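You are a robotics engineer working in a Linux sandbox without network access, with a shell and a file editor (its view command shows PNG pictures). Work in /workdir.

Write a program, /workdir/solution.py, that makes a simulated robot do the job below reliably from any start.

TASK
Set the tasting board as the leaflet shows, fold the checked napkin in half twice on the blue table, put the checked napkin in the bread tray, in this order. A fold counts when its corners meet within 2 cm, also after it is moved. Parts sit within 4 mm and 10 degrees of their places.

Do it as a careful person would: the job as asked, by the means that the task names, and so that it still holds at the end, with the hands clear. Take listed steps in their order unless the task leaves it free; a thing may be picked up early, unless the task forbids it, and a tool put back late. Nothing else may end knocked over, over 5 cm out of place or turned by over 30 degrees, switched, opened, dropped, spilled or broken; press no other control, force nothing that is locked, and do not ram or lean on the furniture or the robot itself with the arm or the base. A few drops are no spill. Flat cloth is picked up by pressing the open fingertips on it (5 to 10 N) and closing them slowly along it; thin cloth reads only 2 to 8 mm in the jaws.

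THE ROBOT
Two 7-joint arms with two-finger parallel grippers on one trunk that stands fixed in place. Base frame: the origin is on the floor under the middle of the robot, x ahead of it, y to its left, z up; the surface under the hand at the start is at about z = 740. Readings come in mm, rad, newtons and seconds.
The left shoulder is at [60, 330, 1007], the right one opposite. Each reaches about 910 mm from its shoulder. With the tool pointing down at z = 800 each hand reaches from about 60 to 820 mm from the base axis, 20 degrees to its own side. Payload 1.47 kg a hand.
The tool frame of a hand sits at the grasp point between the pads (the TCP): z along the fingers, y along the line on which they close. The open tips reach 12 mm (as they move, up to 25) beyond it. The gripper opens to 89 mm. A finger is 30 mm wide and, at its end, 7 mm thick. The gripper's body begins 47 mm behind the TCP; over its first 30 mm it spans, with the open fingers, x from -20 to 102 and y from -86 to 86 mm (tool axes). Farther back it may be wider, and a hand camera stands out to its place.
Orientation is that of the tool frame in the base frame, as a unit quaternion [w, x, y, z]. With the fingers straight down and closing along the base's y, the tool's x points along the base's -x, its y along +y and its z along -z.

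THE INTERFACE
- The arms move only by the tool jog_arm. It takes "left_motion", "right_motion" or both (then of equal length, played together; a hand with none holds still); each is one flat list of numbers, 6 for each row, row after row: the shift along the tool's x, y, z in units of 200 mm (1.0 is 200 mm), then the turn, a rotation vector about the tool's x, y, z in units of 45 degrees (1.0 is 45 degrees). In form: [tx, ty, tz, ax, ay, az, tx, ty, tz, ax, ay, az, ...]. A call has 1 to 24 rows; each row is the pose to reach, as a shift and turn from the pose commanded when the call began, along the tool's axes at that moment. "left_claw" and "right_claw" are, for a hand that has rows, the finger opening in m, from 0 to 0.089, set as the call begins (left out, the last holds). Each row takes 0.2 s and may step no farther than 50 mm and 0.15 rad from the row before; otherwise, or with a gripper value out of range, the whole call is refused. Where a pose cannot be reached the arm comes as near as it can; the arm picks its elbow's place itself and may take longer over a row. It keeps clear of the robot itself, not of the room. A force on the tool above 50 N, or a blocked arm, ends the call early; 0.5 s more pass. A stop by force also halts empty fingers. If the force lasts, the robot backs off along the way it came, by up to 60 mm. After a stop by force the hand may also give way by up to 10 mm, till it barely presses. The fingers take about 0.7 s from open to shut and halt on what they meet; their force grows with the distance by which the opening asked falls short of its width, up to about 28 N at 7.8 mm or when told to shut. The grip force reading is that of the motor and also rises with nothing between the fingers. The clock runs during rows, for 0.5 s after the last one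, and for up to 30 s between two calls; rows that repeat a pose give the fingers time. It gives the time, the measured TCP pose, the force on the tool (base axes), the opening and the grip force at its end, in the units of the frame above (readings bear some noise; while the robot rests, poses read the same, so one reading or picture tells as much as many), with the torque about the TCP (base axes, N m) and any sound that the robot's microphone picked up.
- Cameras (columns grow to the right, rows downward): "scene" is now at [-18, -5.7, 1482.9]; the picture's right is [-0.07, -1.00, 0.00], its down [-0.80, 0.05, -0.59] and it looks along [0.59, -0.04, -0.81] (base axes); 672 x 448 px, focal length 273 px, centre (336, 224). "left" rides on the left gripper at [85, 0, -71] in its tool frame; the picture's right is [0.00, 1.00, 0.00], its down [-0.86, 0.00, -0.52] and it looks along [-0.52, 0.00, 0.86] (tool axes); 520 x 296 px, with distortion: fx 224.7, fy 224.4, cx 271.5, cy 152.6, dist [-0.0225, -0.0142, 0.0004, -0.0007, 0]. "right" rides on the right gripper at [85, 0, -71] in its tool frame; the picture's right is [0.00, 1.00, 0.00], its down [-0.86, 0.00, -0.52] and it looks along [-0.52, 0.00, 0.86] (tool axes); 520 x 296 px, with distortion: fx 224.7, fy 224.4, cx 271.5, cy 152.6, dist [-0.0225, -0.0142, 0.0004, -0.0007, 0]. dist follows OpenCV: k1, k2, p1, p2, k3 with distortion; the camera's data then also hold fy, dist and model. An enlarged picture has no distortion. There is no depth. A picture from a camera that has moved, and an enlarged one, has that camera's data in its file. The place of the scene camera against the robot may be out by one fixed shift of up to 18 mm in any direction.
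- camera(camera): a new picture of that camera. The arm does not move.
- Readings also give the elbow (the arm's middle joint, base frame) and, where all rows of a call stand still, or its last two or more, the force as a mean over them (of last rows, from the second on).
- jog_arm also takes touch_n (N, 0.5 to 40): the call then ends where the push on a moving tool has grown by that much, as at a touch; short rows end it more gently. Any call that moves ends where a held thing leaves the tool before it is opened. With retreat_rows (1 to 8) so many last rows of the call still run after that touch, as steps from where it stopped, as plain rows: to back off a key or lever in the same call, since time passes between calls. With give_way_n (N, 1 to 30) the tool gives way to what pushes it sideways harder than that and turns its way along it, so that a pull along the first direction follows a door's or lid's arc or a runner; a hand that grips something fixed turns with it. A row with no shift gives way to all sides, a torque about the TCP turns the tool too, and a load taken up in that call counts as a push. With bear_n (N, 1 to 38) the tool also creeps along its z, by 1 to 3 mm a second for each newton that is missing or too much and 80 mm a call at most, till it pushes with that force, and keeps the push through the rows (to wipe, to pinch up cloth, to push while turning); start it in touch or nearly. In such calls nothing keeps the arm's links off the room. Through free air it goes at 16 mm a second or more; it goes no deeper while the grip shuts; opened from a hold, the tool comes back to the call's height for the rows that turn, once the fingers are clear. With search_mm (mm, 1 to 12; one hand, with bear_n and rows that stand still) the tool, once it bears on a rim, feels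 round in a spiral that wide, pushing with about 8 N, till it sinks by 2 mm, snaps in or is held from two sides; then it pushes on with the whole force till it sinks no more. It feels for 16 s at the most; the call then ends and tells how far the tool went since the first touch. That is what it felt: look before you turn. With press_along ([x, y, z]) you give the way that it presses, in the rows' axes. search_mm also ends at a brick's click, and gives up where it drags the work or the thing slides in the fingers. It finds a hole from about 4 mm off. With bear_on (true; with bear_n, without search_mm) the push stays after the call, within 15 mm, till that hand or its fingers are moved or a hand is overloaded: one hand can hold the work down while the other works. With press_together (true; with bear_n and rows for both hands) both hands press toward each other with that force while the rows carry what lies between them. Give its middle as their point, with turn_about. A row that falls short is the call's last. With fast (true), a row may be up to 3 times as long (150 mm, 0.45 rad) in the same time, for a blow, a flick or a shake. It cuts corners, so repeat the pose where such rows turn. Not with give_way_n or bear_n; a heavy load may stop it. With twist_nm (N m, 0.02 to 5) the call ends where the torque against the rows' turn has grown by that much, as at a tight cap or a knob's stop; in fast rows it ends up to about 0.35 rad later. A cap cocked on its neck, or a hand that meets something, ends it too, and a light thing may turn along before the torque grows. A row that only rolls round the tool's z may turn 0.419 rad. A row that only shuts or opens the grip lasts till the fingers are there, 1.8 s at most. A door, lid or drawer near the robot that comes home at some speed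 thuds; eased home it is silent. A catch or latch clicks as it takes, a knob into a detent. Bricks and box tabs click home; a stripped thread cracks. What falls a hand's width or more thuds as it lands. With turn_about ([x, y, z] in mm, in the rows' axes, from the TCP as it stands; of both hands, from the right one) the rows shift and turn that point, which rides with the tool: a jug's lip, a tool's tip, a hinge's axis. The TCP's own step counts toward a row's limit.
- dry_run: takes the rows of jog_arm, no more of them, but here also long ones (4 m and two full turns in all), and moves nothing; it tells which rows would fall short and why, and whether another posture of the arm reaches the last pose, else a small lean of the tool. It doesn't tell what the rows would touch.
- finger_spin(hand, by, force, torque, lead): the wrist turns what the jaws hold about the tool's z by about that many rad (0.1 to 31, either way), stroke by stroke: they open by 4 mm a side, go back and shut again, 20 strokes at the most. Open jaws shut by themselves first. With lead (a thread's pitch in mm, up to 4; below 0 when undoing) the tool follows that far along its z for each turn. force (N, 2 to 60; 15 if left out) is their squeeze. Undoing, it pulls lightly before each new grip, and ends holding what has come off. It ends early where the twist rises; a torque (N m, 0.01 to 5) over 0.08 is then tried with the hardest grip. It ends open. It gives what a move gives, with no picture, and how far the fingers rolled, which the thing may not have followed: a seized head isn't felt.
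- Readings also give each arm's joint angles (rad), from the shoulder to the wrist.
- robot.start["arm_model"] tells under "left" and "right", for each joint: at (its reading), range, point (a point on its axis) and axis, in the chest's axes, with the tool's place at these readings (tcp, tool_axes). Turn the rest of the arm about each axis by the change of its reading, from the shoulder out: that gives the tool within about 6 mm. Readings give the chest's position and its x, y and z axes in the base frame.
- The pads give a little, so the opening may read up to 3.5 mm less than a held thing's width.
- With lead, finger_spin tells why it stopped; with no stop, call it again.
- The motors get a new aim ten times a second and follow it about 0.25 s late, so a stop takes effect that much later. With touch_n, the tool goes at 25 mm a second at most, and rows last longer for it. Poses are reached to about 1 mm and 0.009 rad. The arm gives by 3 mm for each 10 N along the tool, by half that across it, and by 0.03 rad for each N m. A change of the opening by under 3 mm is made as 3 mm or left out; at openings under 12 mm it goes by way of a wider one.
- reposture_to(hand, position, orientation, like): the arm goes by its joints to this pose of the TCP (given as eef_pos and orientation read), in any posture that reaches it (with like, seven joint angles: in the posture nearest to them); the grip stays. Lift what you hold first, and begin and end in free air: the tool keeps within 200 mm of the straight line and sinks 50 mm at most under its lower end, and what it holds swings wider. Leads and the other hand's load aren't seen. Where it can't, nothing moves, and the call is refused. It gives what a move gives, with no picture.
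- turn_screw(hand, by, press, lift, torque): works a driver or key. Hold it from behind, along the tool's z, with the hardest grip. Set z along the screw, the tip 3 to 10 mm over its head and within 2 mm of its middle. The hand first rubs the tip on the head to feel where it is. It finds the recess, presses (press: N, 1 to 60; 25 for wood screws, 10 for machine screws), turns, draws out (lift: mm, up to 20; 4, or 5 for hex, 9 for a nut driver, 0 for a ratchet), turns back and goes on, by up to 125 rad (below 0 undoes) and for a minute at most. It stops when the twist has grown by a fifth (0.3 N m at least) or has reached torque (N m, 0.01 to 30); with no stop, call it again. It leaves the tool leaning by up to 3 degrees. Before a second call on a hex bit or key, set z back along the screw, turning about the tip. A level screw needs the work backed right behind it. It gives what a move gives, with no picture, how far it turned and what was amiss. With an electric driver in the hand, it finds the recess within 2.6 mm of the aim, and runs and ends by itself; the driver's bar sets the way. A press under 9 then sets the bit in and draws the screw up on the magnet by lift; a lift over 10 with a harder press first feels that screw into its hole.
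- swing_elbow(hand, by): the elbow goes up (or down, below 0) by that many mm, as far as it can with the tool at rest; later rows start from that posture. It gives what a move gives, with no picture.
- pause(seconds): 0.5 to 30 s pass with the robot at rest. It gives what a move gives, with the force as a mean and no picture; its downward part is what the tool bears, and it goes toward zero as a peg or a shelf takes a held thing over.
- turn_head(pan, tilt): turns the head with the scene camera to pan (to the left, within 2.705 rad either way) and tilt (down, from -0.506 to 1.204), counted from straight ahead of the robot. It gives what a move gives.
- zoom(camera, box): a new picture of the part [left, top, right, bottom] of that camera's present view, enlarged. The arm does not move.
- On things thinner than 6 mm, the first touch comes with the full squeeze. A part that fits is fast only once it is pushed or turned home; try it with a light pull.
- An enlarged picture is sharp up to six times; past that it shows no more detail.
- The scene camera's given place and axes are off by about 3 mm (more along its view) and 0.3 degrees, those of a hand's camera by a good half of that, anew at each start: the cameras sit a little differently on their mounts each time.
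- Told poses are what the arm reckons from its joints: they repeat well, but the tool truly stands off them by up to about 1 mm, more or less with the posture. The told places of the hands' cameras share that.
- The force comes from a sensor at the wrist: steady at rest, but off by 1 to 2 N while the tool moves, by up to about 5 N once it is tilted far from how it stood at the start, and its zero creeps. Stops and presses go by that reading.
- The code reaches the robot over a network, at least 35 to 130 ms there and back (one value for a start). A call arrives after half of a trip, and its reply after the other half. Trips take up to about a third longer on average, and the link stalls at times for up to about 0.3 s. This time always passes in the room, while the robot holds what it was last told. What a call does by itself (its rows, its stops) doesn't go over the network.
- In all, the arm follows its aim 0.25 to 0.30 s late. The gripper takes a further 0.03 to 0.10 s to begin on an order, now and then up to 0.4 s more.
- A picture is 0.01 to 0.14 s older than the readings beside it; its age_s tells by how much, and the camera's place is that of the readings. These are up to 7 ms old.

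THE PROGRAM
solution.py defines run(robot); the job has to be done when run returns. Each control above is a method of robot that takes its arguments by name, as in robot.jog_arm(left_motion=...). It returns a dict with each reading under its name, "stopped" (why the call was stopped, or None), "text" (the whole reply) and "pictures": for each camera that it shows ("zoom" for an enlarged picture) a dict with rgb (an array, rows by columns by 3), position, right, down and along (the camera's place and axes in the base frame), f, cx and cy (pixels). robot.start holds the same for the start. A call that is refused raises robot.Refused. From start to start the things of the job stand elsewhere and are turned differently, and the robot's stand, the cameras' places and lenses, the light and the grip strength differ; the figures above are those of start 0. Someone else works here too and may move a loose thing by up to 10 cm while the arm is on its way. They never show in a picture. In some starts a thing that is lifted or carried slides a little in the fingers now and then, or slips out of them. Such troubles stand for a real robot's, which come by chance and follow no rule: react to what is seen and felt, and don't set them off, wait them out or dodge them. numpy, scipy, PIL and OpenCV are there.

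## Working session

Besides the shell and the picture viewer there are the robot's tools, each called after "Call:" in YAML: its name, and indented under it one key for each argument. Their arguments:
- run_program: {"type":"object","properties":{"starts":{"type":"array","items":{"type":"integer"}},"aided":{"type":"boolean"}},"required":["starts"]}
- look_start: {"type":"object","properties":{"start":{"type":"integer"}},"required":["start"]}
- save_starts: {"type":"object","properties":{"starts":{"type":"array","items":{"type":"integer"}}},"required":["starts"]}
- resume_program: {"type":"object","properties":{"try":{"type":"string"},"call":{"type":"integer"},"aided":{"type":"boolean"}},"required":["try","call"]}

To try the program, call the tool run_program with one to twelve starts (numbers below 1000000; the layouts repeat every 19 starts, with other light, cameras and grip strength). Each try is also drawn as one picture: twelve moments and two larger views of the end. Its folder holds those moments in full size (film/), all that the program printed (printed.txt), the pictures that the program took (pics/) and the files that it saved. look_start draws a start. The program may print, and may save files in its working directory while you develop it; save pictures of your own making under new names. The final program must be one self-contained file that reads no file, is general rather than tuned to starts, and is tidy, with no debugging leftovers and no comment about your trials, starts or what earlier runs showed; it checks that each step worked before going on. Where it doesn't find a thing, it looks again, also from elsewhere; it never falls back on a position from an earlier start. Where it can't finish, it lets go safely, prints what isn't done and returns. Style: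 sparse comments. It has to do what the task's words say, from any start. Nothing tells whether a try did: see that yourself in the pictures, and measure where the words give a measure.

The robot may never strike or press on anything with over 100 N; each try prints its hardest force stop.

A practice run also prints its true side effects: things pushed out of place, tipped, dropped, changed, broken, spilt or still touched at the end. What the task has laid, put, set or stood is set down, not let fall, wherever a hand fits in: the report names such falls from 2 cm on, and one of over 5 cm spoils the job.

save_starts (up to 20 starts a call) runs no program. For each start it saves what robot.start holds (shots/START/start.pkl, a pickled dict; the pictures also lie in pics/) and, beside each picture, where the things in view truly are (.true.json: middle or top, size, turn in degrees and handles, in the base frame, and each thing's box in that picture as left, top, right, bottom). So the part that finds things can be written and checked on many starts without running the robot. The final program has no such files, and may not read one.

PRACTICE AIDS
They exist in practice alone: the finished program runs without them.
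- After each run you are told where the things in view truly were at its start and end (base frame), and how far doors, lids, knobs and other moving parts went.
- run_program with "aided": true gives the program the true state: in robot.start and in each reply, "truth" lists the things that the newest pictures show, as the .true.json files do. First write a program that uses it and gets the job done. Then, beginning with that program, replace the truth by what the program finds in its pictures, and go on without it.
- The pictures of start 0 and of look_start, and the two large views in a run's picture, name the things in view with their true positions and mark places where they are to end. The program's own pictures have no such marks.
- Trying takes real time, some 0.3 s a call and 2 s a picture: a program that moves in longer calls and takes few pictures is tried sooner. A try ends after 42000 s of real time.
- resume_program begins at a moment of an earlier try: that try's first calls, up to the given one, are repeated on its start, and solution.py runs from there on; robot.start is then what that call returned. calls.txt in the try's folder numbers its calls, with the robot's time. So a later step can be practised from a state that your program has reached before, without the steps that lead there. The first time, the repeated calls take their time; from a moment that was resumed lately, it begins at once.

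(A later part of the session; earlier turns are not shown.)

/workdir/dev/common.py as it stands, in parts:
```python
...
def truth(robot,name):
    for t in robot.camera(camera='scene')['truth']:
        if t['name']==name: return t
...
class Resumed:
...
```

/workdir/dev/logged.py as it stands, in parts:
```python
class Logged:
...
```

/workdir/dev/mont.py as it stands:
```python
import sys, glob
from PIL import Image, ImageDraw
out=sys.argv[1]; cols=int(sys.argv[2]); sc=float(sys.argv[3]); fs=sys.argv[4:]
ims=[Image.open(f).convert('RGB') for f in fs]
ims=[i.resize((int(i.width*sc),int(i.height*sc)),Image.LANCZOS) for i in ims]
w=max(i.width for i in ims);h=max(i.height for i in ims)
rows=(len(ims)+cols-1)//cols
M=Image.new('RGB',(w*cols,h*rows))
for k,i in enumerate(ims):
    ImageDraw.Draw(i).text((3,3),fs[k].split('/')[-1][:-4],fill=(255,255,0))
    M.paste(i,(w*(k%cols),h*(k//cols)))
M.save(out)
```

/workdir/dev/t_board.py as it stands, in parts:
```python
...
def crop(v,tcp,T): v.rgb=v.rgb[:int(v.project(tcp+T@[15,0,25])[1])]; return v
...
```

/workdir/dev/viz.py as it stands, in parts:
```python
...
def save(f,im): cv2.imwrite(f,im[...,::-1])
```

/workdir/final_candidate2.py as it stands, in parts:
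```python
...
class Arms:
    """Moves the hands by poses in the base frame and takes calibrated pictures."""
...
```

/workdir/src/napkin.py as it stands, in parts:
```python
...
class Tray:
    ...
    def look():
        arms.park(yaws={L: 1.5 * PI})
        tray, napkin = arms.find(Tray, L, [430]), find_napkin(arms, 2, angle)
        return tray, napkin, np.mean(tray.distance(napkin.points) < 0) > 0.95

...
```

View /workdir/pics/m.png

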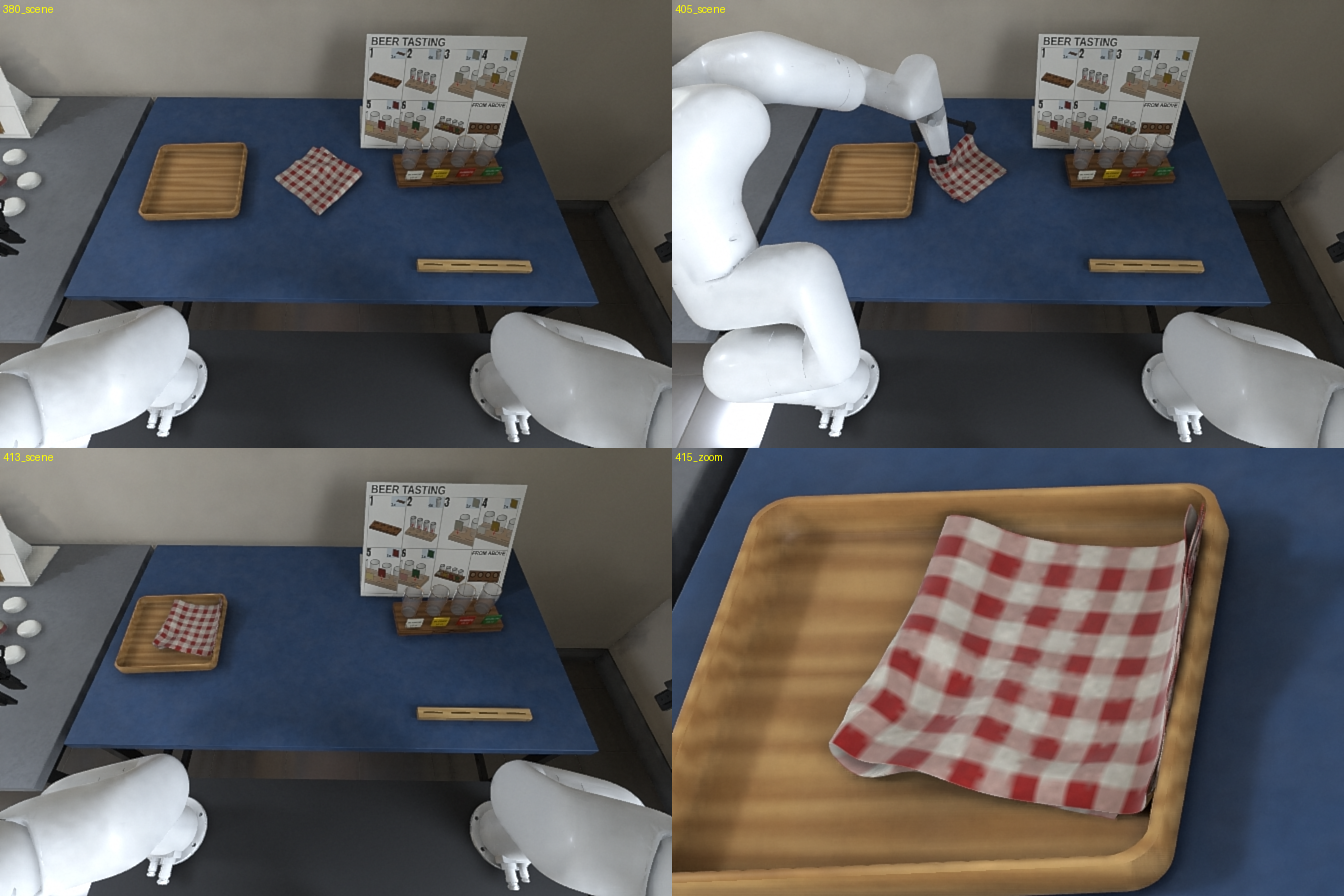

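```bash
cd /workdir && ls mont.py dev/mont.py 2>/dev/null; M=$(ls mont.py dev/mont.py 2>/dev/null | head -1); python3 $M pics/m.png 2 1.0 runs/169_start200/pics/401_scene.png runs/169_start200/pics/425_scene.png runs/169_start200/pics/433_scene.png runs/169_start200/pics/435_zoom.png; tail -18 runs/169_start200/calls.txt; cat dev/m_tow5.py
```

```text
dev/mont.py
376 512.8 s jog_arm
377 514.2 s jog_arm
378 515.0 s jog_arm
379 516.0 s jog_arm
380 521.4 s jog_arm
381 526.8 s jog_arm
382 529.6 s jog_arm
383 529.6 s camera
384 535.1 s jog_arm
385 540.5 s jog_arm
386 543.3 s jog_arm
387 544.7 s jog_arm
388 545.9 s jog_arm
389 550.3 s jog_arm
390 551.7 s reposture_to
391 551.8 s camera
392 552.2 s camera
393 552.4 s zoom

def tow(start, outward, tray, v={}):
    way = heading(bearing(tray.way) + v.get('way',0.05))
    turn = late = outward + SLANT
    middle, yaw, route = start[:3] - TRAIL * heading(turn), start[3] - turn, []
    for _ in range(300):
        rest = tray.centre + v.get('side',-21) * tray.side + v.get('far',0)*tray.way - middle
        ahead, aside = rest @ way, rest @ np.cross(UP, way)
        if ahead < 2:
            break
        steer = math.atan2(aside, max(35, v.get('look',0.2) * ahead)) if ahead > 35 else v.get('swing',0.45)
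        turn += np.clip(bearing(way) + steer - turn, -v.get('right',0.2), v.get('left',0.08))
        late += (turn - late) / v.get('lag',4)
        middle = middle + 5 * heading(turn)
        hand = middle + TRAIL * heading(turn)
        lift = min(np.interp(ahead, v.get('down',[5, 50]), [15, LIFT]), np.interp(tray.distance(hand), [45, 90], [LIFT, 20]))
        route.append(pose(at_height(hand, start[2] + lift), yaw + late))
    return route[::-2][::-1]


def offs(robot,tag,full=False):
    t=truth(robot,'checked napkin'); C=np.array(t['own_corners'],float)[[1,2,0,3]]
    a=bearing(C.mean(0)-np.array(t['centre']))-PI/4
    d=heading(a); c=np.cross(d,UP); I=lambda v:np.round(v).astype(int).tolist(); D=C[:3]-C[3]
    print(f"{I(D@d)}{I(D@c)}={round(max(np.linalg.norm(p-q) for p in C for q in C))}".replace(' ','') if full else f"{I(D@d)[1]}/{I(D@c)[0]},{I(D@c)[2]}",f"({round(math.degrees(a))+90},z{round(C[3,2])-740})",end=' '); return np.array(t['centre'])
def run(robot):
    global SLANT,LIFT,BITE,OFF_MIDDLE
    V=eval(open('/tmp/variants').read()); v=V[variant(len(V))]; print(v)
    robot=Logged(Resumed(robot)); arms=Arms(robot); SLANT=v.get('slant',SLANT); LIFT=v.get('LIFT',LIFT); BITE=v.get('bite',BITE); OFF_MIDDLE=v.get('off',OFF_MIDDLE)
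    def snap(tag,full=False): arms.look('scene',offs(robot,tag,full),150)
    if arms.width(L)<14:
        arms.asked[L]=0; arms.yaw[L]=1.75*PI; base=shifted(arms.pose(L),-7*UP); t=truth(robot,'bread tray'); outward=base[3]-PI/2
    else:
        t=truth(robot,'bread tray'); arms.shift['scene']=at_height(np.array(t.get('top') or t['centre'])-Tray(arms.look('scene')).centre,0)
        arms.move({L:pose([400,250,900],1.5*PI)},{L:89},rest=2); arms.calibrate_hand(L); arms.park([L],{L:1.5*PI})
        middle,angle,size=find_napkin(arms,2,PI/4).frame(PI/4); offs(robot,'',True)
        spot = middle - heading(angle) * size[0] / 2 + heading(angle - PI / 2) * OFF_MIDDLE
        base, inward = pinch_fold(arms, L, spot, heading(angle), angle + 1.5 * PI); outward=bearing(inward)+PI
        p=arms.tcp(L)-15*UP; arms.look(L,[p+20*UP,p-20*UP],30)
    tray=Tray.__new__(Tray); tray.centre=at_height(t.get('top') or t['centre'],770)
    tray.way=heading(wrap(math.radians(t['yaw']),PI/2,PI/2)); tray.side=np.cross(UP,tray.way)
    print('w',arms.width(L),end=' '); snap('P',True)
    route=tow(base,outward,tray,v); rim=max(1,int(np.argmax([tray.distance(P[:3])<75 for P in route])))
    for i,P in enumerate(route):
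        lift=P[2]-base[2]; share=np.clip((lift-20)/(LIFT-20),0,1); tip=P[:3]-SHUT*UP+share*(v.get('lift',50)-50)*UP
        inward=heading(outward+PI+P[3]-base[3])
        route[i]=tips(tip,P[3]+v.get('twist',0)*min(1,i/rim),share*(v.get('lean',0)*inward+v.get('roll',0)*np.cross(UP,inward)))
    cuts=[0,rim,*[len(route)-k for k in v.get('cuts',[17,13,9,4,2])],len(route)]
    for a,b in zip(cuts,cuts[1:]):
        arms.follow({L:route[a:b]},step=v.get('step',8)); snap(b); print('T',np.round(np.array(truth(robot,'bread tray').get('top') or truth(robot,'bread tray')['centre'])-tray.centre)[:2].astype(int).tolist(),arms.force(L).round().astype(int).tolist(),end='; ')
    print('w',arms.width(L),end=' ')
    let_go(arms,[L]); arms.park([L],{L:1.5*PI}); snap('END',True)
```

View /workdir/pics/m.png

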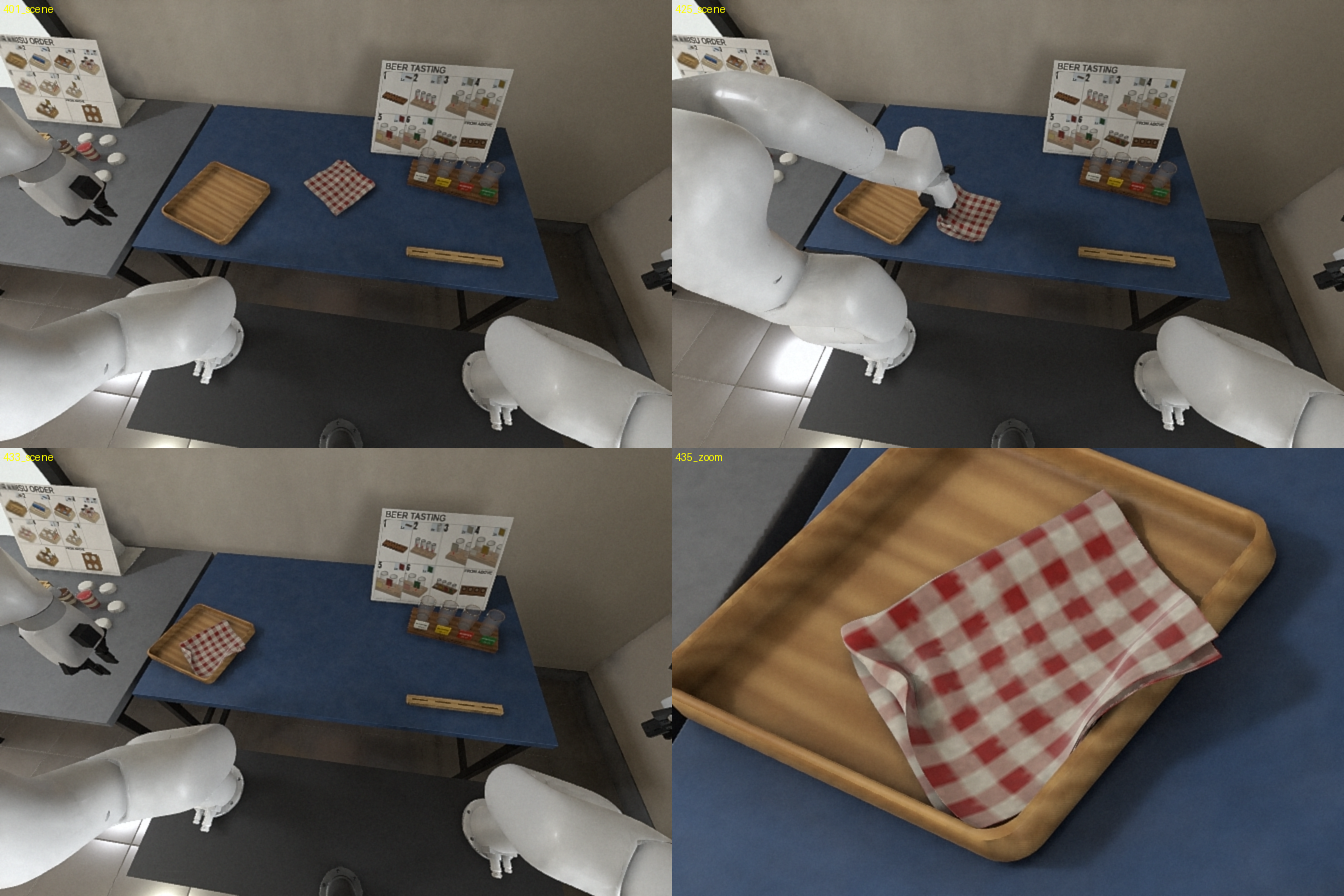

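```bash
cd /workdir && cat dev/m_peek.py; cat mkc.sh; cat dev/logged.py | head -60; sed -n 1,330p src/core.py
```

```text
def offs(robot,tag,full=False):
    t=truth(robot,'checked napkin'); C=np.array(t['own_corners'],float)[[1,2,0,3]]
    a=bearing(C.mean(0)-np.array(t['centre']))-PI/4
    d=heading(a); c=np.cross(d,UP); I=lambda v:np.round(v).astype(int).tolist(); D=C[:3]-C[3]
    print(f"{I(D@d)}{I(D@c)}={round(max(np.linalg.norm(p-q) for p in C for q in C))}".replace(' ','') if full else f"{I(D@d)[1]}/{I(D@c)[0]},{I(D@c)[2]}",f"({round(math.degrees(a))+90},z{round(C[3,2])-740})",end=' '); return np.array(t['centre'])

def run(robot):
    print(robot.start['left_wrist_force'],robot.start['left_eef_pos'],robot.start['left_width']); offs(robot,'',True)
#!/bin/bash
cd /workdir; ./mk.sh src/core.py src/cloth.py src/sight.py src/board.py src/napkin.py dev/logged.py dev/common.py ${1:-dev/m_cloth.py}


class Logged:
    def __init__(s, robot):
        s.r = robot; s.f = open('log.txt', 'w'); s.n = 0; s.start = robot.start; s.Refused = robot.Refused
    def __getattr__(s, k):
        fn = getattr(s.r, k)
        def call(**a):
            import sys
            fr = sys._getframe(1); names = []
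            while fr and len(names) < 4 and fr.f_code.co_name != 'run':
                if fr.f_code.co_name not in ('play', 'follow', 'move', 'shift_by', '<lambda>', 'attempt', '<listcomp>', '<dictcomp>'): names.append(fr.f_code.co_name)
                fr = fr.f_back
            r = fn(**a); s.n += 1
            t = f"{s.n} {k[:6]} {'<'.join(names)}"
            for h in ('left', 'right'):
                if h + '_motion' in a and h + '_eef_pos' in r:
                    t += f" | {h[0]} {np.round(r[h+'_eef_pos'],1).tolist()} F{np.round(r[h+'_wrist_force'],1).tolist()} w{r[h+'_width']}"
            if r.get('stopped'): t += ' STOP ' + r['stopped'][:70]
            s.f.write(t + '\n'); s.f.flush()
            return r
        return call
"""Set the tasting board, fold the napkin in half twice and put it in the bread tray.

Lengths are in mm and angles in rad, in the base frame.
"""
import contextlib
import itertools
import math

import cv2
import numpy as np
from scipy import ndimage, sparse
from scipy.sparse.csgraph import dijkstra
from scipy.spatial import KDTree
from scipy.spatial.transform import Rotation

PI = math.pi
X, Y, UP = np.eye(3)
HANDS = L, R = "left", "right"
TABLE = 740.0
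OPEN = 89.0  # the widest opening
SHUT = 24.6  # how far the shut fingertips stand beyond the TCP
SHOULDERS = {"left": np.array([60.0, 330.0, 1007.0]), "right": np.array([60.0, -330.0, 1007.0])}
ELBOW_OUT = [-0.25, -0.55, -0.6, 2.48, -0.33, 1.15]


class Failed(Exception):
    """A step that could not be done."""


# ---------------------------------------------------------------- geometry

def unit(v):
    v = np.array(v, float)
    return v / np.linalg.norm(v)


def heading(angle):
    return np.array([math.cos(angle), math.sin(angle), 0.0])


def bearing(v):
    return math.atan2(v[1], v[0])


def at_height(p, z):
    return np.array([p[0], p[1], z], float)


def apart(p, q):
    return np.linalg.norm(np.asarray(p)[..., :2] - np.asarray(q)[..., :2], axis=-1)


def wrap(angle, near=0.0, period=2 * PI):
    return near + (angle - near + period / 2) % period - period / 2


def pose(p, yaw, lean=(0.0, 0.0)):
    """Tool pose: place, turn about the vertical and the way in which the fingertips swing.

    At yaw 0 the jaws close along y and the hand's camera is on the robot's side.
    """
    return np.array([p[0], p[1], p[2], yaw, lean[0], lean[1]], float)


def shifted(P, offset):
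    return P + np.r_[offset, np.zeros(6 - len(offset))]


def axes(P):
    tilt = Rotation.from_rotvec([P[5], -P[4], 0.0])
    return (tilt * Rotation.from_rotvec([0.0, 0.0, P[3]])).as_matrix() @ np.diag([-1.0, 1.0, -1.0])


def tip_reach(opening):
    """How far the fingertips stand beyond the TCP."""
    return float(np.interp(opening, [0, 10, 20, 30, 40, 50, 60, 70, 89],
                           [SHUT, 25.2, 25.3, 25.0, 24.3, 23.2, 21.4, 19.0, 12.5]))


def middle_yaw(p):
    """The yaw in the middle of the right wrist's range at p."""
    return PI + 0.2 + bearing(p[:3] - SHOULDERS["right"])


def wrist_yaw(yaw, p):
    return wrap(yaw, middle_yaw(p))


def within_reach(hand, p, yaw, below=0.0, lean=np.zeros(3)):
    """The pose with the point `below` the TCP at p, leaning farther outward as the reach demands."""
    out = unit(at_height(p - SHOULDERS[hand], 0))
    for more in span(0, 0.4, 0.005):
        P, outward = pose(p, yaw, lean + more * out), lean @ out + more
        down = axes(P)[:, 2]
        wrist = p - (below + 247) * down - 76 * (out * math.cos(outward) + UP * math.sin(outward))
        if np.linalg.norm(wrist - SHOULDERS[hand]) < 632:
            break
    return shifted(P, -below * down)


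def fingertips_at(p, yaw, opening, lean=(0.0, 0.0)):
    """The pose that puts the lowest edge of the fingertips at p."""
    P = pose(p, yaw, lean)
    tool = axes(P)
    corner = -13 * np.sign(tool[2, 0]) if abs(tool[2, 0]) > 0.03 else 0.0
    return shifted(P, -tool @ [corner, 0, tip_reach(opening)])


# ---------------------------------------------------------------- pictures

class View:
    """A picture with its camera's place, corrected by `shift`."""

    def __init__(self, picture, shift=0.0, camera=None):
        self.camera = camera
        self.rgb = np.asarray(picture["rgb"], np.float32)
        self.eye = np.array(picture["position"], float) + shift
        self.axes = np.array([picture[k] for k in ("right", "down", "along")], float)
        self.focus = np.array([picture["f"], picture.get("fy") or picture["f"]], float)
        self.centre = np.array([picture["cx"], picture["cy"]], float)
        self.dist = picture.get("dist")

    def project(self, points):
        d = (np.asarray(points, float) - self.eye) @ self.axes.T
        x, y = np.moveaxis(d[..., :2] / np.maximum(d[..., 2:], 1e-3), -1, 0)
        if self.dist is not None:
            k1, k2, p1, p2, k3 = self.dist
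            r2 = np.minimum(x * x + y * y, 2.5)
            k = 1 + r2 * (k1 + r2 * (k2 + r2 * k3))
            x, y = (x * k + 2 * p1 * x * y + p2 * (r2 + 2 * x * x),
                    y * k + p1 * (r2 + 2 * y * y) + 2 * p2 * x * y)
        return np.stack([x, y], -1) * self.focus + self.centre

    def at_height(self, p, z):
        """The point at height z that is seen in the same direction as p."""
        return self.eye + (p - self.eye) * (z - self.eye[2]) / (p[..., 2:] - self.eye[2])

    def sees(self, points, margin=1.0):
        uv = self.project(points)
        return np.all((uv >= margin) & (uv <= np.array(self.rgb.shape[1::-1]) - margin), -1)

    def sample(self, points, image=None):
        """What the picture shows at a two-dimensional array of points; zero outside it."""
        uv = np.clip(self.project(points) - 0.5, -9, 9999).astype(np.float32)
        return cv2.remap(self.rgb if image is None else image, uv[..., 0], uv[..., 1], cv2.INTER_LINEAR)


def grid(origin, u, us, v, vs):
    """Points origin + u * us[i] + v * vs[j], indexed [i, j]."""
    return origin + np.asarray(us)[:, None, None] * u + np.asarray(vs)[None, :, None] * v


def span(low, high, step=1.0):
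    return np.arange(low, high + step / 2, step)


def peak(values):
    """Fractional index of the largest value."""
    i = int(np.argmax(values))
    if 0 < i < len(values) - 1:
        a, b, c = values[i - 1:i + 2]
        if a - 2 * b + c < 0:
            return i + 0.5 * (a - c) / (a - 2 * b + c)
    return float(i)


def robust_solve(A, b, scale):
    """Least squares that discounts rows which are off by more than `scale`."""
    w = np.ones(len(b))
    for s in scale * np.array([8, 4, 2, 1, 1, 1]):
        x = np.linalg.lstsq(A * w[:, None], b * w, rcond=None)[0]
        w = 1 / (1 + ((A @ x - b) / s) ** 2)
    return x, np.abs(A @ x - b) < scale


def channels(rgb):
    return np.moveaxis(rgb + 3, -1, 0)


def fingertip_shift(view, pictures):
    """Error of a hand camera's told place, from the outline of the open pads; all in tool axes."""
    half, tip = OPEN / 2, tip_reach(OPEN)
    marks = []
    for s in (-1, 1):
        marks += [([x, s * half, tip], -s * Y, X) for x in span(-10, 10, 2)]
        marks += [([-15, s * half, tip - z], -X, UP) for z in span(6, 26, 2)]
        marks += [([14.1, s * (half + y), tip - 0.9], unit(X + UP), Y) for y in span(2.5, 5.5, 0.5)]
    points, outward, along = (np.array(m) for m in zip(*marks))
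    normals = np.array([unit(n) for n in np.cross(along, points - view.eye)])
    slant, steps = -(normals * outward).sum(1), span(-14, 14, 0.1)
    colours = np.log([view.sample(points[:, None] + steps[:, None] * outward[:, None], rgb) + 8 for rgb in pictures])
    edge = np.sqrt(np.linalg.norm(ndimage.gaussian_filter1d(colours, 4, axis=2, order=1), axis=3)).mean(0)
    shifts = np.array(list(itertools.product(span(-8, 8, 0.5), span(-6, 6, 0.5), span(-11, 11, 0.5))))
    places = np.clip(np.round(10 * (shifts @ normals.T / slant + 14)), 0, len(steps) - 1).astype(int)
    best = places[np.argmax(np.minimum(edge, 0.2)[np.arange(len(marks)), places].sum(1))]
    found = np.array([peak(e * (np.abs(steps - steps[i]) < 1.2)) for e, i in zip(edge, best)]) / 10 - 14
    shift, good = robust_solve(normals, found * slant, 0.25)
    return shift, good.mean()


def colour_gain(rgb):
    """Channel gains that take out a camera's colour cast, with the blue table as the reference."""
    smooth = cv2.GaussianBlur(np.asarray(rgb, np.float32), (0, 0), 1.5)
    blueness = np.log((smooth[..., 2] + 20) / (smooth[..., 0] + 20))
    table = np.median(smooth[blueness > np.percentile(blueness, 97) - 0.12], 0)
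    return np.array([40, 52, 72], np.float32) / np.maximum(table, 5)


# ---------------------------------------------------------------- the robot

class Arms:
    """Moves the hands by poses in the base frame and takes calibrated pictures."""

    def __init__(self, robot):
        self.robot = robot
        self.last = robot.start
        self.yaw = {h: PI + s * self.last[h + "_joint angles"][6] for h, s in zip(HANDS, (1, -1))}
        self.lens = {c: self.last["pictures"][c] for c in HANDS + ("scene",)}
        self.gain = {c: colour_gain(p["rgb"]) for c, p in self.lens.items()}
        self.shift = {c: np.zeros(3) for c in self.lens}
        self.asked = {h: self.width(h) for h in HANDS}
        self.mount, self.open_jaws, self.sightings = {}, {}, []
        for h in HANDS:
            view, tool = View(self.lens[h]), self.tool(h)
            self.mount[h] = ((view.eye - self.tcp(h)) @ tool, view.axes @ tool)
            self.open_jaws[h] = [view.rgb]

    def tcp(self, hand):
        return np.array(self.last[hand + "_eef_pos"], float)

    def tool(self, hand):
        w, x, y, z = self.last[hand + "_orientation"]
        return Rotation.from_quat([x, y, z, w]).as_matrix()

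    def width(self, hand):
        return self.last[hand + "_width"]

    def holds(self, hand):
        return self.width(hand) > self.asked[hand] + (3 if self.asked[hand] else 1)

    def force(self, hand):
        return np.array(self.last[hand + "_wrist_force"], float)

    def torque(self, hand):
        return np.array(self.last[hand + "_ft_torque"], float) * 1000

    def pose(self, hand):
        tool = self.tool(hand)
        down = tool[:, 2]
        lean = down[:2] * math.acos(np.clip(-down[2], -1, 1)) / max(math.hypot(*down[:2]), 1e-9)
        upright = Rotation.from_rotvec([-lean[1], lean[0], 0]).apply(-tool[:, 0])
        self.yaw[hand] = wrap(bearing(upright), self.yaw[hand])
        return pose(self.tcp(hand), self.yaw[hand], lean)

    def rows(self, hand, path):
        tcp, tool = self.tcp(hand), self.tool(hand)
        rows = [np.r_[(P[:3] - tcp) @ tool / 200, Rotation.from_matrix(tool.T @ axes(P)).as_rotvec() / (PI / 4)]
                for P in path]
        return [float(v) for v in np.ravel(rows)]

    def play(self, paths, claws=None, retries=2, **options):
        """Runs equally long paths, a pose for each row. Returns why they were stopped, or None."""
        call = dict(options)
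        for h, path in paths.items():
            call[h + "_motion"] = self.rows(h, path[:24])
            if claws and h in claws:
                call[h + "_claw"], self.asked[h] = claws[h] / 1000, claws[h]
        self.last = self.robot.jog_arm(**call)
        off = np.array([[(np.linalg.norm(self.tcp(h) - P[:3]), 50 * np.linalg.norm(self.tool(h) - axes(P)))
                         for P in path[:24]] for h, path in paths.items()]).max(0)
        reached = off[-1].max() < 12
        done = len(off) if reached else np.argmin(off.sum(1))
        for h, path in paths.items():
            self.yaw[h] = path[min(done, len(off) - 1)][3]
        if self.last["stopped"]:
            if not options:
                raise Failed(f"an arm was stopped: {self.last['stopped']}")
            return self.last["stopped"]
        if not (reached or options or retries):
            raise Failed("an arm does not reach its goal")
        rest = {h: path[24 if options else done:] for h, path in paths.items()}
        return self.play(rest, claws, retries - (not reached), **options) if all(rest.values()) else None

    def follow(self, routes, claws=None, step=40.0, rest=0, **options):
        """Takes the hands together through their waypoints, then waits for `rest` rows."""
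        now = {h: self.pose(h) for h in routes}
        paths = {h: [] for h in routes}
        for goals in zip(*routes.values()):
            change = {h: g - now[h] for h, g in zip(routes, goals)}
            count = max(math.ceil(max(np.linalg.norm(c[:3]) / step, (abs(c[3]) + np.linalg.norm(c[4:])) / 0.13, 1))
                        for c in change.values())
            for h, c in change.items():
                paths[h] += [now[h] + c * i / count for i in range(1, count + 1)]
                now[h] = now[h] + c
        return self.play({h: p + p[-1:] * rest for h, p in paths.items()}, claws, **options)

    def move(self, goals, claws=None, **options):
        return self.follow({h: [g] for h, g in goals.items()}, claws, **options)

    def shift_by(self, hands, offset, claws=None, **options):
        return self.move({h: shifted(self.pose(h), offset) for h in hands}, claws, **options)

    def grip(self, claws, rest=3):
        self.shift_by(claws, [0, 0, 0], claws, rest=rest)

    def touch_down(self, goals):
        """Lowers the hands, one after the other, till the fingertips touch."""
        self.move({h: shifted(P, 11 * UP) for h, P in goals.items()})
        for h, P in goals.items():
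            if not self.move({h: shifted(P, -10 * UP)}, touch_n=2.5):
                raise Failed("no surface under the fingertips")

    def park(self, hands=HANDS, yaws=None):
        """Takes the hands up and to the sides, out of the scene camera's way."""
        routes = {}
        for h in hands:
            now = self.pose(h)
            aside = pose([260, 600 if h == L else -600, 960], (yaws or {}).get(h, PI))
            routes[h] = [pose(at_height(now, max(now[2], 900)), now[3]), aside]
        with contextlib.suppress(Failed):
            self.follow(routes)
        for h, (_, aside) in routes.items():
            if abs(self.last[h + "_joint angles"][0] - ELBOW_OUT[0]) > 0.3 or apart(self.tcp(h), aside) > 12:
                roll = (aside[3] - PI) * (1 if h == L else -1) - 0.64
                with contextlib.suppress(self.robot.Refused):
                    self.last = self.robot.reposture_to(
                        hand=h, position=aside[:3].tolist(), like=ELBOW_OUT + [float(roll)],
                        orientation=np.roll(Rotation.from_matrix(axes(aside)).as_quat(), 1).tolist())
            if apart(self.tcp(h), aside) > 12:
                raise Failed(f"the {h} arm does not get out of the way")
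```

```bash
cd /workdir && cat dev/common.py | head -40; cat > dev/m_peek2.py <<'EOF'

def run(robot):
    print(robot.start['left_wrist_force'],robot.start['left_eef_pos'],robot.start['left_width'])
    robot=Logged(Resumed(robot)); arms=Arms(robot)
    print(truth(robot,'bread tray')); t=truth(robot,'checked napkin'); print(t['own_corners'])
    arms.look('scene',np.array(t['centre']),170); arms.look(L)
EOF
./mkc.sh dev/m_peek2.py
```

```text
def variant(n):
    import os
    k=0
    while True:
        try: os.close(os.open(f'/tmp/variant_{k}',os.O_CREAT|os.O_EXCL)); return k%n
        except FileExistsError: k+=1
def truth(robot,name):
    for t in robot.camera(camera='scene')['truth']:
        if t['name']==name: return t
def corners(robot): return np.array(truth(robot,'checked napkin')['own_corners'],float)
def report(robot,tag,d,c):
    C=corners(robot); m=C.mean(0); I=lambda v:np.round(v).astype(int).tolist()
    print(tag,'d',I((C-m)@d),'c',I((C-m)@c),'z',I(C[:,2]-741),'SPREAD',round(max(np.linalg.norm(p-q) for p in C for q in C))); return C
def local(robot,tag,S,d,c):
    C=corners(robot)-S; print(tag,[[int(round(p@d+180)),int(round(p@c+90)),int(p[2])] for p in C]); return C
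def tips(p,yaw,lean=(0,0),opening=0):
    P=pose(p,yaw,lean); return shifted(P,-axes(P)[:,2]*tip_reach(opening))
class Resumed:
    def __init__(s, robot):
        s.r = robot; pics = {c: robot.camera(camera=c)['pictures'][c] for c in ('scene', 'left', 'right')}
        s.start = dict(robot.pause(seconds=0.5), pictures=pics)
    def __getattr__(s, k): return getattr(s.r, k)
```

Call:
resume_program:
  try: "169_start198"
  call: 364
  aided: true

```text
start 198: the program ran to its end; ended at 512 s after 8 calls; force stops 0; side effects: bread napkin is still touched; picture: runs/170_start198/film.png
truly, at the start (base frame, mm): beer tasting board middle [628.0, -309.0, 751.0], turned -86.0 degrees; tasting glass middle [380.0, -339.0, 784.0], turned -169.0 degrees; wheat beer card middle [320.0, -358.0, 770.0], turned -90.0 degrees; tasting glass middle [457.0, -457.0, 784.0], turned -77.0 degrees; pale beer card middle [320.0, -226.0, 770.0], turned -90.0 degrees; tasting glass middle [507.0, -342.0, 784.0], turned -175.0 degrees; amber beer card middle [320.0, -424.0, 770.0], turned -90.0 degrees; tasting glass middle [262.0, -256.0, 784.0], turned 85.0 degrees; hoppy beer card middle [320.0, -292.0, 770.0], turned -90.0 degrees; checked napkin middle [497.0, 40.0, 740.0], its own corners [[319.0, 234.0, 741.0], [306.0, -128.0, 741.0], [666.0, -148.0, 741.0], [679.0, 215.0, 741.0]], 100% lying open; blue table top [595.0, 20.0, 740.0], turned -90.0 degrees; bread tray top [574.0, 402.0, 745.0], turned -87.0 degrees
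truly, at the end (base frame, mm): beer tasting board middle [628.0, -309.0, 751.0], turned -86.0 degrees; tasting glass middle [642.0, -271.0, 793.0], turned -169.0 degrees; wheat beer card middle [578.0, -205.0, 774.0], turned -86.0 degrees; tasting glass middle [653.0, -414.0, 793.0], turned -77.0 degrees; pale beer card middle [583.0, -276.0, 774.0], turned -86.0 degrees; tasting glass middle [647.0, -343.0, 793.0], turned -175.0 degrees; amber beer card middle [589.0, -348.0, 774.0], turned -86.0 degrees; tasting glass middle [637.0, -199.0, 793.0], turned 35.0 degrees; hoppy beer card middle [594.0, -420.0, 774.0], turned -86.0 degrees; checked napkin middle [612.0, 252.0, 761.0], its own corners [[637.0, 138.0, 741.0], [637.0, 134.0, 742.0], [643.0, 137.0, 746.0], [640.0, 151.0, 741.0]], 23% lying open; blue table top [595.0, 20.0, 740.0], turned -90.0 degrees; bread tray top [574.0, 402.0, 745.0], turned -87.0 degrees; bread tray middle [574.0, 402.0, 755.0], turned -87.0 degrees
[-0.2, -0.3, 0.2] [608.0, 324.2, 812.3] 2.4
{'name': 'bread tray', 'top': [574.0, 402.0, 745.0], 'size': [243.0, 243.0], 'yaw': -87.0}
[[637.0, 138.0, 741.0], [637.0, 134.0, 742.0], [643.0, 137.0, 746.0], [640.0, 151.0, 741.0]]
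```

Call:
resume_program:
  try: "169_start198"
  call: 365
  aided: true

```text
start 198: the program ran to its end; ended at 518 s after 8 calls; force stops 0; side effects: bread napkin is still touched; picture: runs/171_start198/film.png
truly, at the start (base frame, mm): beer tasting board middle [628.0, -309.0, 751.0], turned -86.0 degrees; tasting glass middle [380.0, -339.0, 784.0], turned -169.0 degrees; wheat beer card middle [320.0, -358.0, 770.0], turned -90.0 degrees; tasting glass middle [457.0, -457.0, 784.0], turned -77.0 degrees; pale beer card middle [320.0, -226.0, 770.0], turned -90.0 degrees; tasting glass middle [507.0, -342.0, 784.0], turned -175.0 degrees; amber beer card middle [320.0, -424.0, 770.0], turned -90.0 degrees; tasting glass middle [262.0, -256.0, 784.0], turned 85.0 degrees; hoppy beer card middle [320.0, -292.0, 770.0], turned -90.0 degrees; checked napkin middle [497.0, 40.0, 740.0], its own corners [[319.0, 234.0, 741.0], [306.0, -128.0, 741.0], [666.0, -148.0, 741.0], [679.0, 215.0, 741.0]], 100% lying open; blue table top [595.0, 20.0, 740.0], turned -90.0 degrees; bread tray top [574.0, 402.0, 745.0], turned -87.0 degrees
truly, at the end (base frame, mm): beer tasting board middle [628.0, -309.0, 751.0], turned -86.0 degrees; tasting glass middle [642.0, -271.0, 793.0], turned -169.0 degrees; wheat beer card middle [578.0, -205.0, 774.0], turned -86.0 degrees; tasting glass middle [653.0, -414.0, 793.0], turned -77.0 degrees; pale beer card middle [583.0, -276.0, 774.0], turned -86.0 degrees; tasting glass middle [647.0, -343.0, 793.0], turned -175.0 degrees; amber beer card middle [589.0, -348.0, 774.0], turned -86.0 degrees; tasting glass middle [637.0, -199.0, 793.0], turned 35.0 degrees; hoppy beer card middle [594.0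, -420.0, 774.0], turned -86.0 degrees; checked napkin middle [601.0, 373.0, 758.0], its own corners [[630.0, 279.0, 787.0], [629.0, 278.0, 792.0], [636.0, 284.0, 790.0], [635.0, 284.0, 772.0]], 22% lying open; blue table top [595.0, 20.0, 740.0], turned -90.0 degrees; bread tray top [574.0, 402.0, 745.0], turned -87.0 degrees; bread tray middle [574.0, 402.0, 755.0], turned -87.0 degrees; domed lid middle [570.0, 885.0, 748.0], turned -90.0 degrees
[-0.2, -0.3, 0.0] [589.9, 443.3, 811.3] 2.4
{'name': 'bread tray', 'top': [574.0, 402.0, 745.0], 'size': [243.0, 243.0], 'yaw': -87.0}
[[630.0, 279.0, 787.0], [629.0, 278.0, 792.0], [636.0, 284.0, 790.0], [635.0, 284.0, 772.0]]
```

Call:
resume_program:
  try: "169_start198"
  call: 370
  aided: true

```text
start 198: the program ran to its end; ended at 529 s after 8 calls; force stops 0; side effects: none; picture: runs/172_start198/film.png
truly, at the start (base frame, mm): beer tasting board middle [628.0, -309.0, 751.0], turned -86.0 degrees; tasting glass middle [380.0, -339.0, 784.0], turned -169.0 degrees; wheat beer card middle [320.0, -358.0, 770.0], turned -90.0 degrees; tasting glass middle [457.0, -457.0, 784.0], turned -77.0 degrees; pale beer card middle [320.0, -226.0, 770.0], turned -90.0 degrees; tasting glass middle [507.0, -342.0, 784.0], turned -175.0 degrees; amber beer card middle [320.0, -424.0, 770.0], turned -90.0 degrees; tasting glass middle [262.0, -256.0, 784.0], turned 85.0 degrees; hoppy beer card middle [320.0, -292.0, 770.0], turned -90.0 degrees; checked napkin middle [497.0, 40.0, 740.0], its own corners [[319.0, 234.0, 741.0], [306.0, -128.0, 741.0], [666.0, -148.0, 741.0], [679.0, 215.0, 741.0]], 100% lying open; blue table top [595.0, 20.0, 740.0], turned -90.0 degrees; bread tray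 top [574.0, 402.0, 745.0], turned -87.0 degrees
truly, at the end (base frame, mm): beer tasting board middle [628.0, -309.0, 751.0], turned -86.0 degrees; tasting glass middle [642.0, -271.0, 793.0], turned -169.0 degrees; wheat beer card middle [578.0, -205.0, 774.0], turned -86.0 degrees; tasting glass middle [653.0, -414.0, 793.0], turned -77.0 degrees; pale beer card middle [583.0, -276.0, 774.0], turned -86.0 degrees; tasting glass middle [647.0, -343.0, 793.0], turned -175.0 degrees; amber beer card middle [589.0, -348.0, 774.0], turned -86.0 degrees; tasting glass middle [637.0, -199.0, 793.0], turned 35.0 degrees; hoppy beer card middle [594.0, -420.0, 774.0], turned -86.0 degrees; checked napkin middle [576.0, 405.0, 749.0], its own corners [[644.0, 301.0, 746.0], [645.0, 297.0, 748.0], [649.0, 306.0, 752.0], [644.0, 316.0, 746.0]], 26% lying open; blue table top [595.0, 20.0, 740.0], turned -90.0 degrees; bread tray top [574.0, 402.0, 745.0], turned -87.0 degrees; domed lid middle [480.0, 885.0, 748.0], turned -90.0 degrees; bread tray middle [574.0, 402.0, 755.0], turned -87.0 degrees
[-0.1, -0.1, 0.2] [259.8, 600.4, 959.7] 23.5
{'name': 'bread tray', 'top': [574.0, 402.0, 745.0], 'size': [243.0, 243.0], 'yaw': -87.0}
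[[644.0, 301.0, 746.0], [645.0, 297.0, 748.0], [649.0, 306.0, 752.0], [644.0, 316.0, 746.0]]
```

Call:
resume_program:
  try: "169_start200"
  call: 386
  aided: true

```text
start 200: the program ran to its end; ended at 543 s after 8 calls; force stops 0; side effects: bread napkin is still touched; picture: runs/173_start200/film.png
truly, at the start (base frame, mm): beer tasting board middle [666.0, -297.0, 751.0], turned -101.0 degrees; tasting glass middle [515.0, -176.0, 784.0], turned 23.0 degrees; wheat beer card middle [370.0, -308.0, 770.0], turned -90.0 degrees; tasting glass middle [321.0, -152.0, 784.0], turned -11.0 degrees; pale beer card middle [370.0, -175.0, 770.0], turned -90.0 degrees; tasting glass middle [496.0, -290.0, 784.0], turned -99.0 degrees; amber beer card middle [370.0, -374.0, 770.0], turned -90.0 degrees; tasting glass middle [429.0, -403.0, 784.0], turned 141.0 degrees; hoppy beer card middle [370.0, -242.0, 770.0], turned -90.0 degrees; checked napkin middle [547.0, 102.0, 740.0], its own corners [[366.0, 293.0, 741.0], [360.0, -70.0, 741.0], [719.0, -83.0, 741.0], [725.0, 281.0, 741.0]], 100% lying open; blue table top [645.0, 70.0, 740.0], turned -90.0 degrees; bread tray top [477.0, 481.0, 745.0], turned -110.0 degrees
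truly, at the end (base frame, mm): beer tasting board middle [666.0, -297.0, 751.0], turned -101.0 degrees; tasting glass middle [702.0, -194.0, 793.0], turned 23.0 degrees; wheat beer card middle [645.0, -183.0, 774.0], turned -101.0 degrees; tasting glass middle [689.0, -264.0, 793.0], turned -61.0 degrees; pale beer card middle [631.0, -253.0, 774.0], turned -101.0 degrees; tasting glass middle [676.0, -335.0, 793.0], turned -99.0 degrees; amber beer card middle [618.0, -325.0, 774.0], turned -101.0 degrees; tasting glass middle [662.0, -406.0, 793.0], turned 141.0 degrees; hoppy beer card middle [605.0, -395.0, 774.0], turned -101.0 degrees; checked napkin middle [483.0, 487.0, 751.0], its own corners [[507.0, 365.0, 747.0], [507.0, 368.0, 748.0], [513.0, 367.0, 750.0], [512.0, 376.0, 746.0]], 24% lying open; blue table top [645.0, 70.0, 740.0], turned -90.0 degrees; bread tray top [477.0, 481.0, 745.0], turned -110.0 degrees; bread tray middle [477.0, 481.0, 755.0], turned -110.0 degrees; domed lid middle [530.0, 935.0, 748.0], turned -90.0 degrees
[0.5, 0.3, 0.1] [481.5, 563.6, 786.4] 2.7
{'name': 'bread tray', 'top': [477.0, 481.0, 745.0], 'size': [243.0, 243.0], 'yaw': -110.0}
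[[507.0, 365.0, 747.0], [507.0, 368.0, 748.0], [513.0, 367.0, 750.0], [512.0, 376.0, 746.0]]
```

```bash
cd /workdir && ls runs/170_start198/pics runs/171_start198/pics; python3 - <<'EOF'
from PIL import Image
a=Image.open('runs/169_start198/pics/405_scene.png').crop((210,110,350,215)).resize((672,504),Image.BICUBIC); a.save('/tmp/a.png')
a=Image.open('runs/169_start200/pics/425_scene.png').crop((210,150,350,255)).resize((672,504),Image.BICUBIC); a.save('/tmp/b.png')
EOF
python3 dev/mont.py pics/m.png 2 1.0 /tmp/a.png /tmp/b.png $(ls runs/170_start198/pics/*zoom.png | tail -1) $(ls runs/171_start198/pics/*zoom.png | tail -1)
```

```text
runs/170_start198/pics:
410_scene.json
410_scene.png
411_left.json
411_left.png
412_right.json
412_right.png
414_scene.json
414_scene.png
415_scene.json
415_scene.png
416_zoom.json
416_zoom.png
417_left.json
417_left.png

runs/171_start198/pics:
412_scene.json
412_scene.png
413_left.json
413_left.png
414_right.json
414_right.png
416_scene.json
416_scene.png
417_scene.json
417_scene.png
418_zoom.json
418_zoom.png
419_left.json
419_left.png
```

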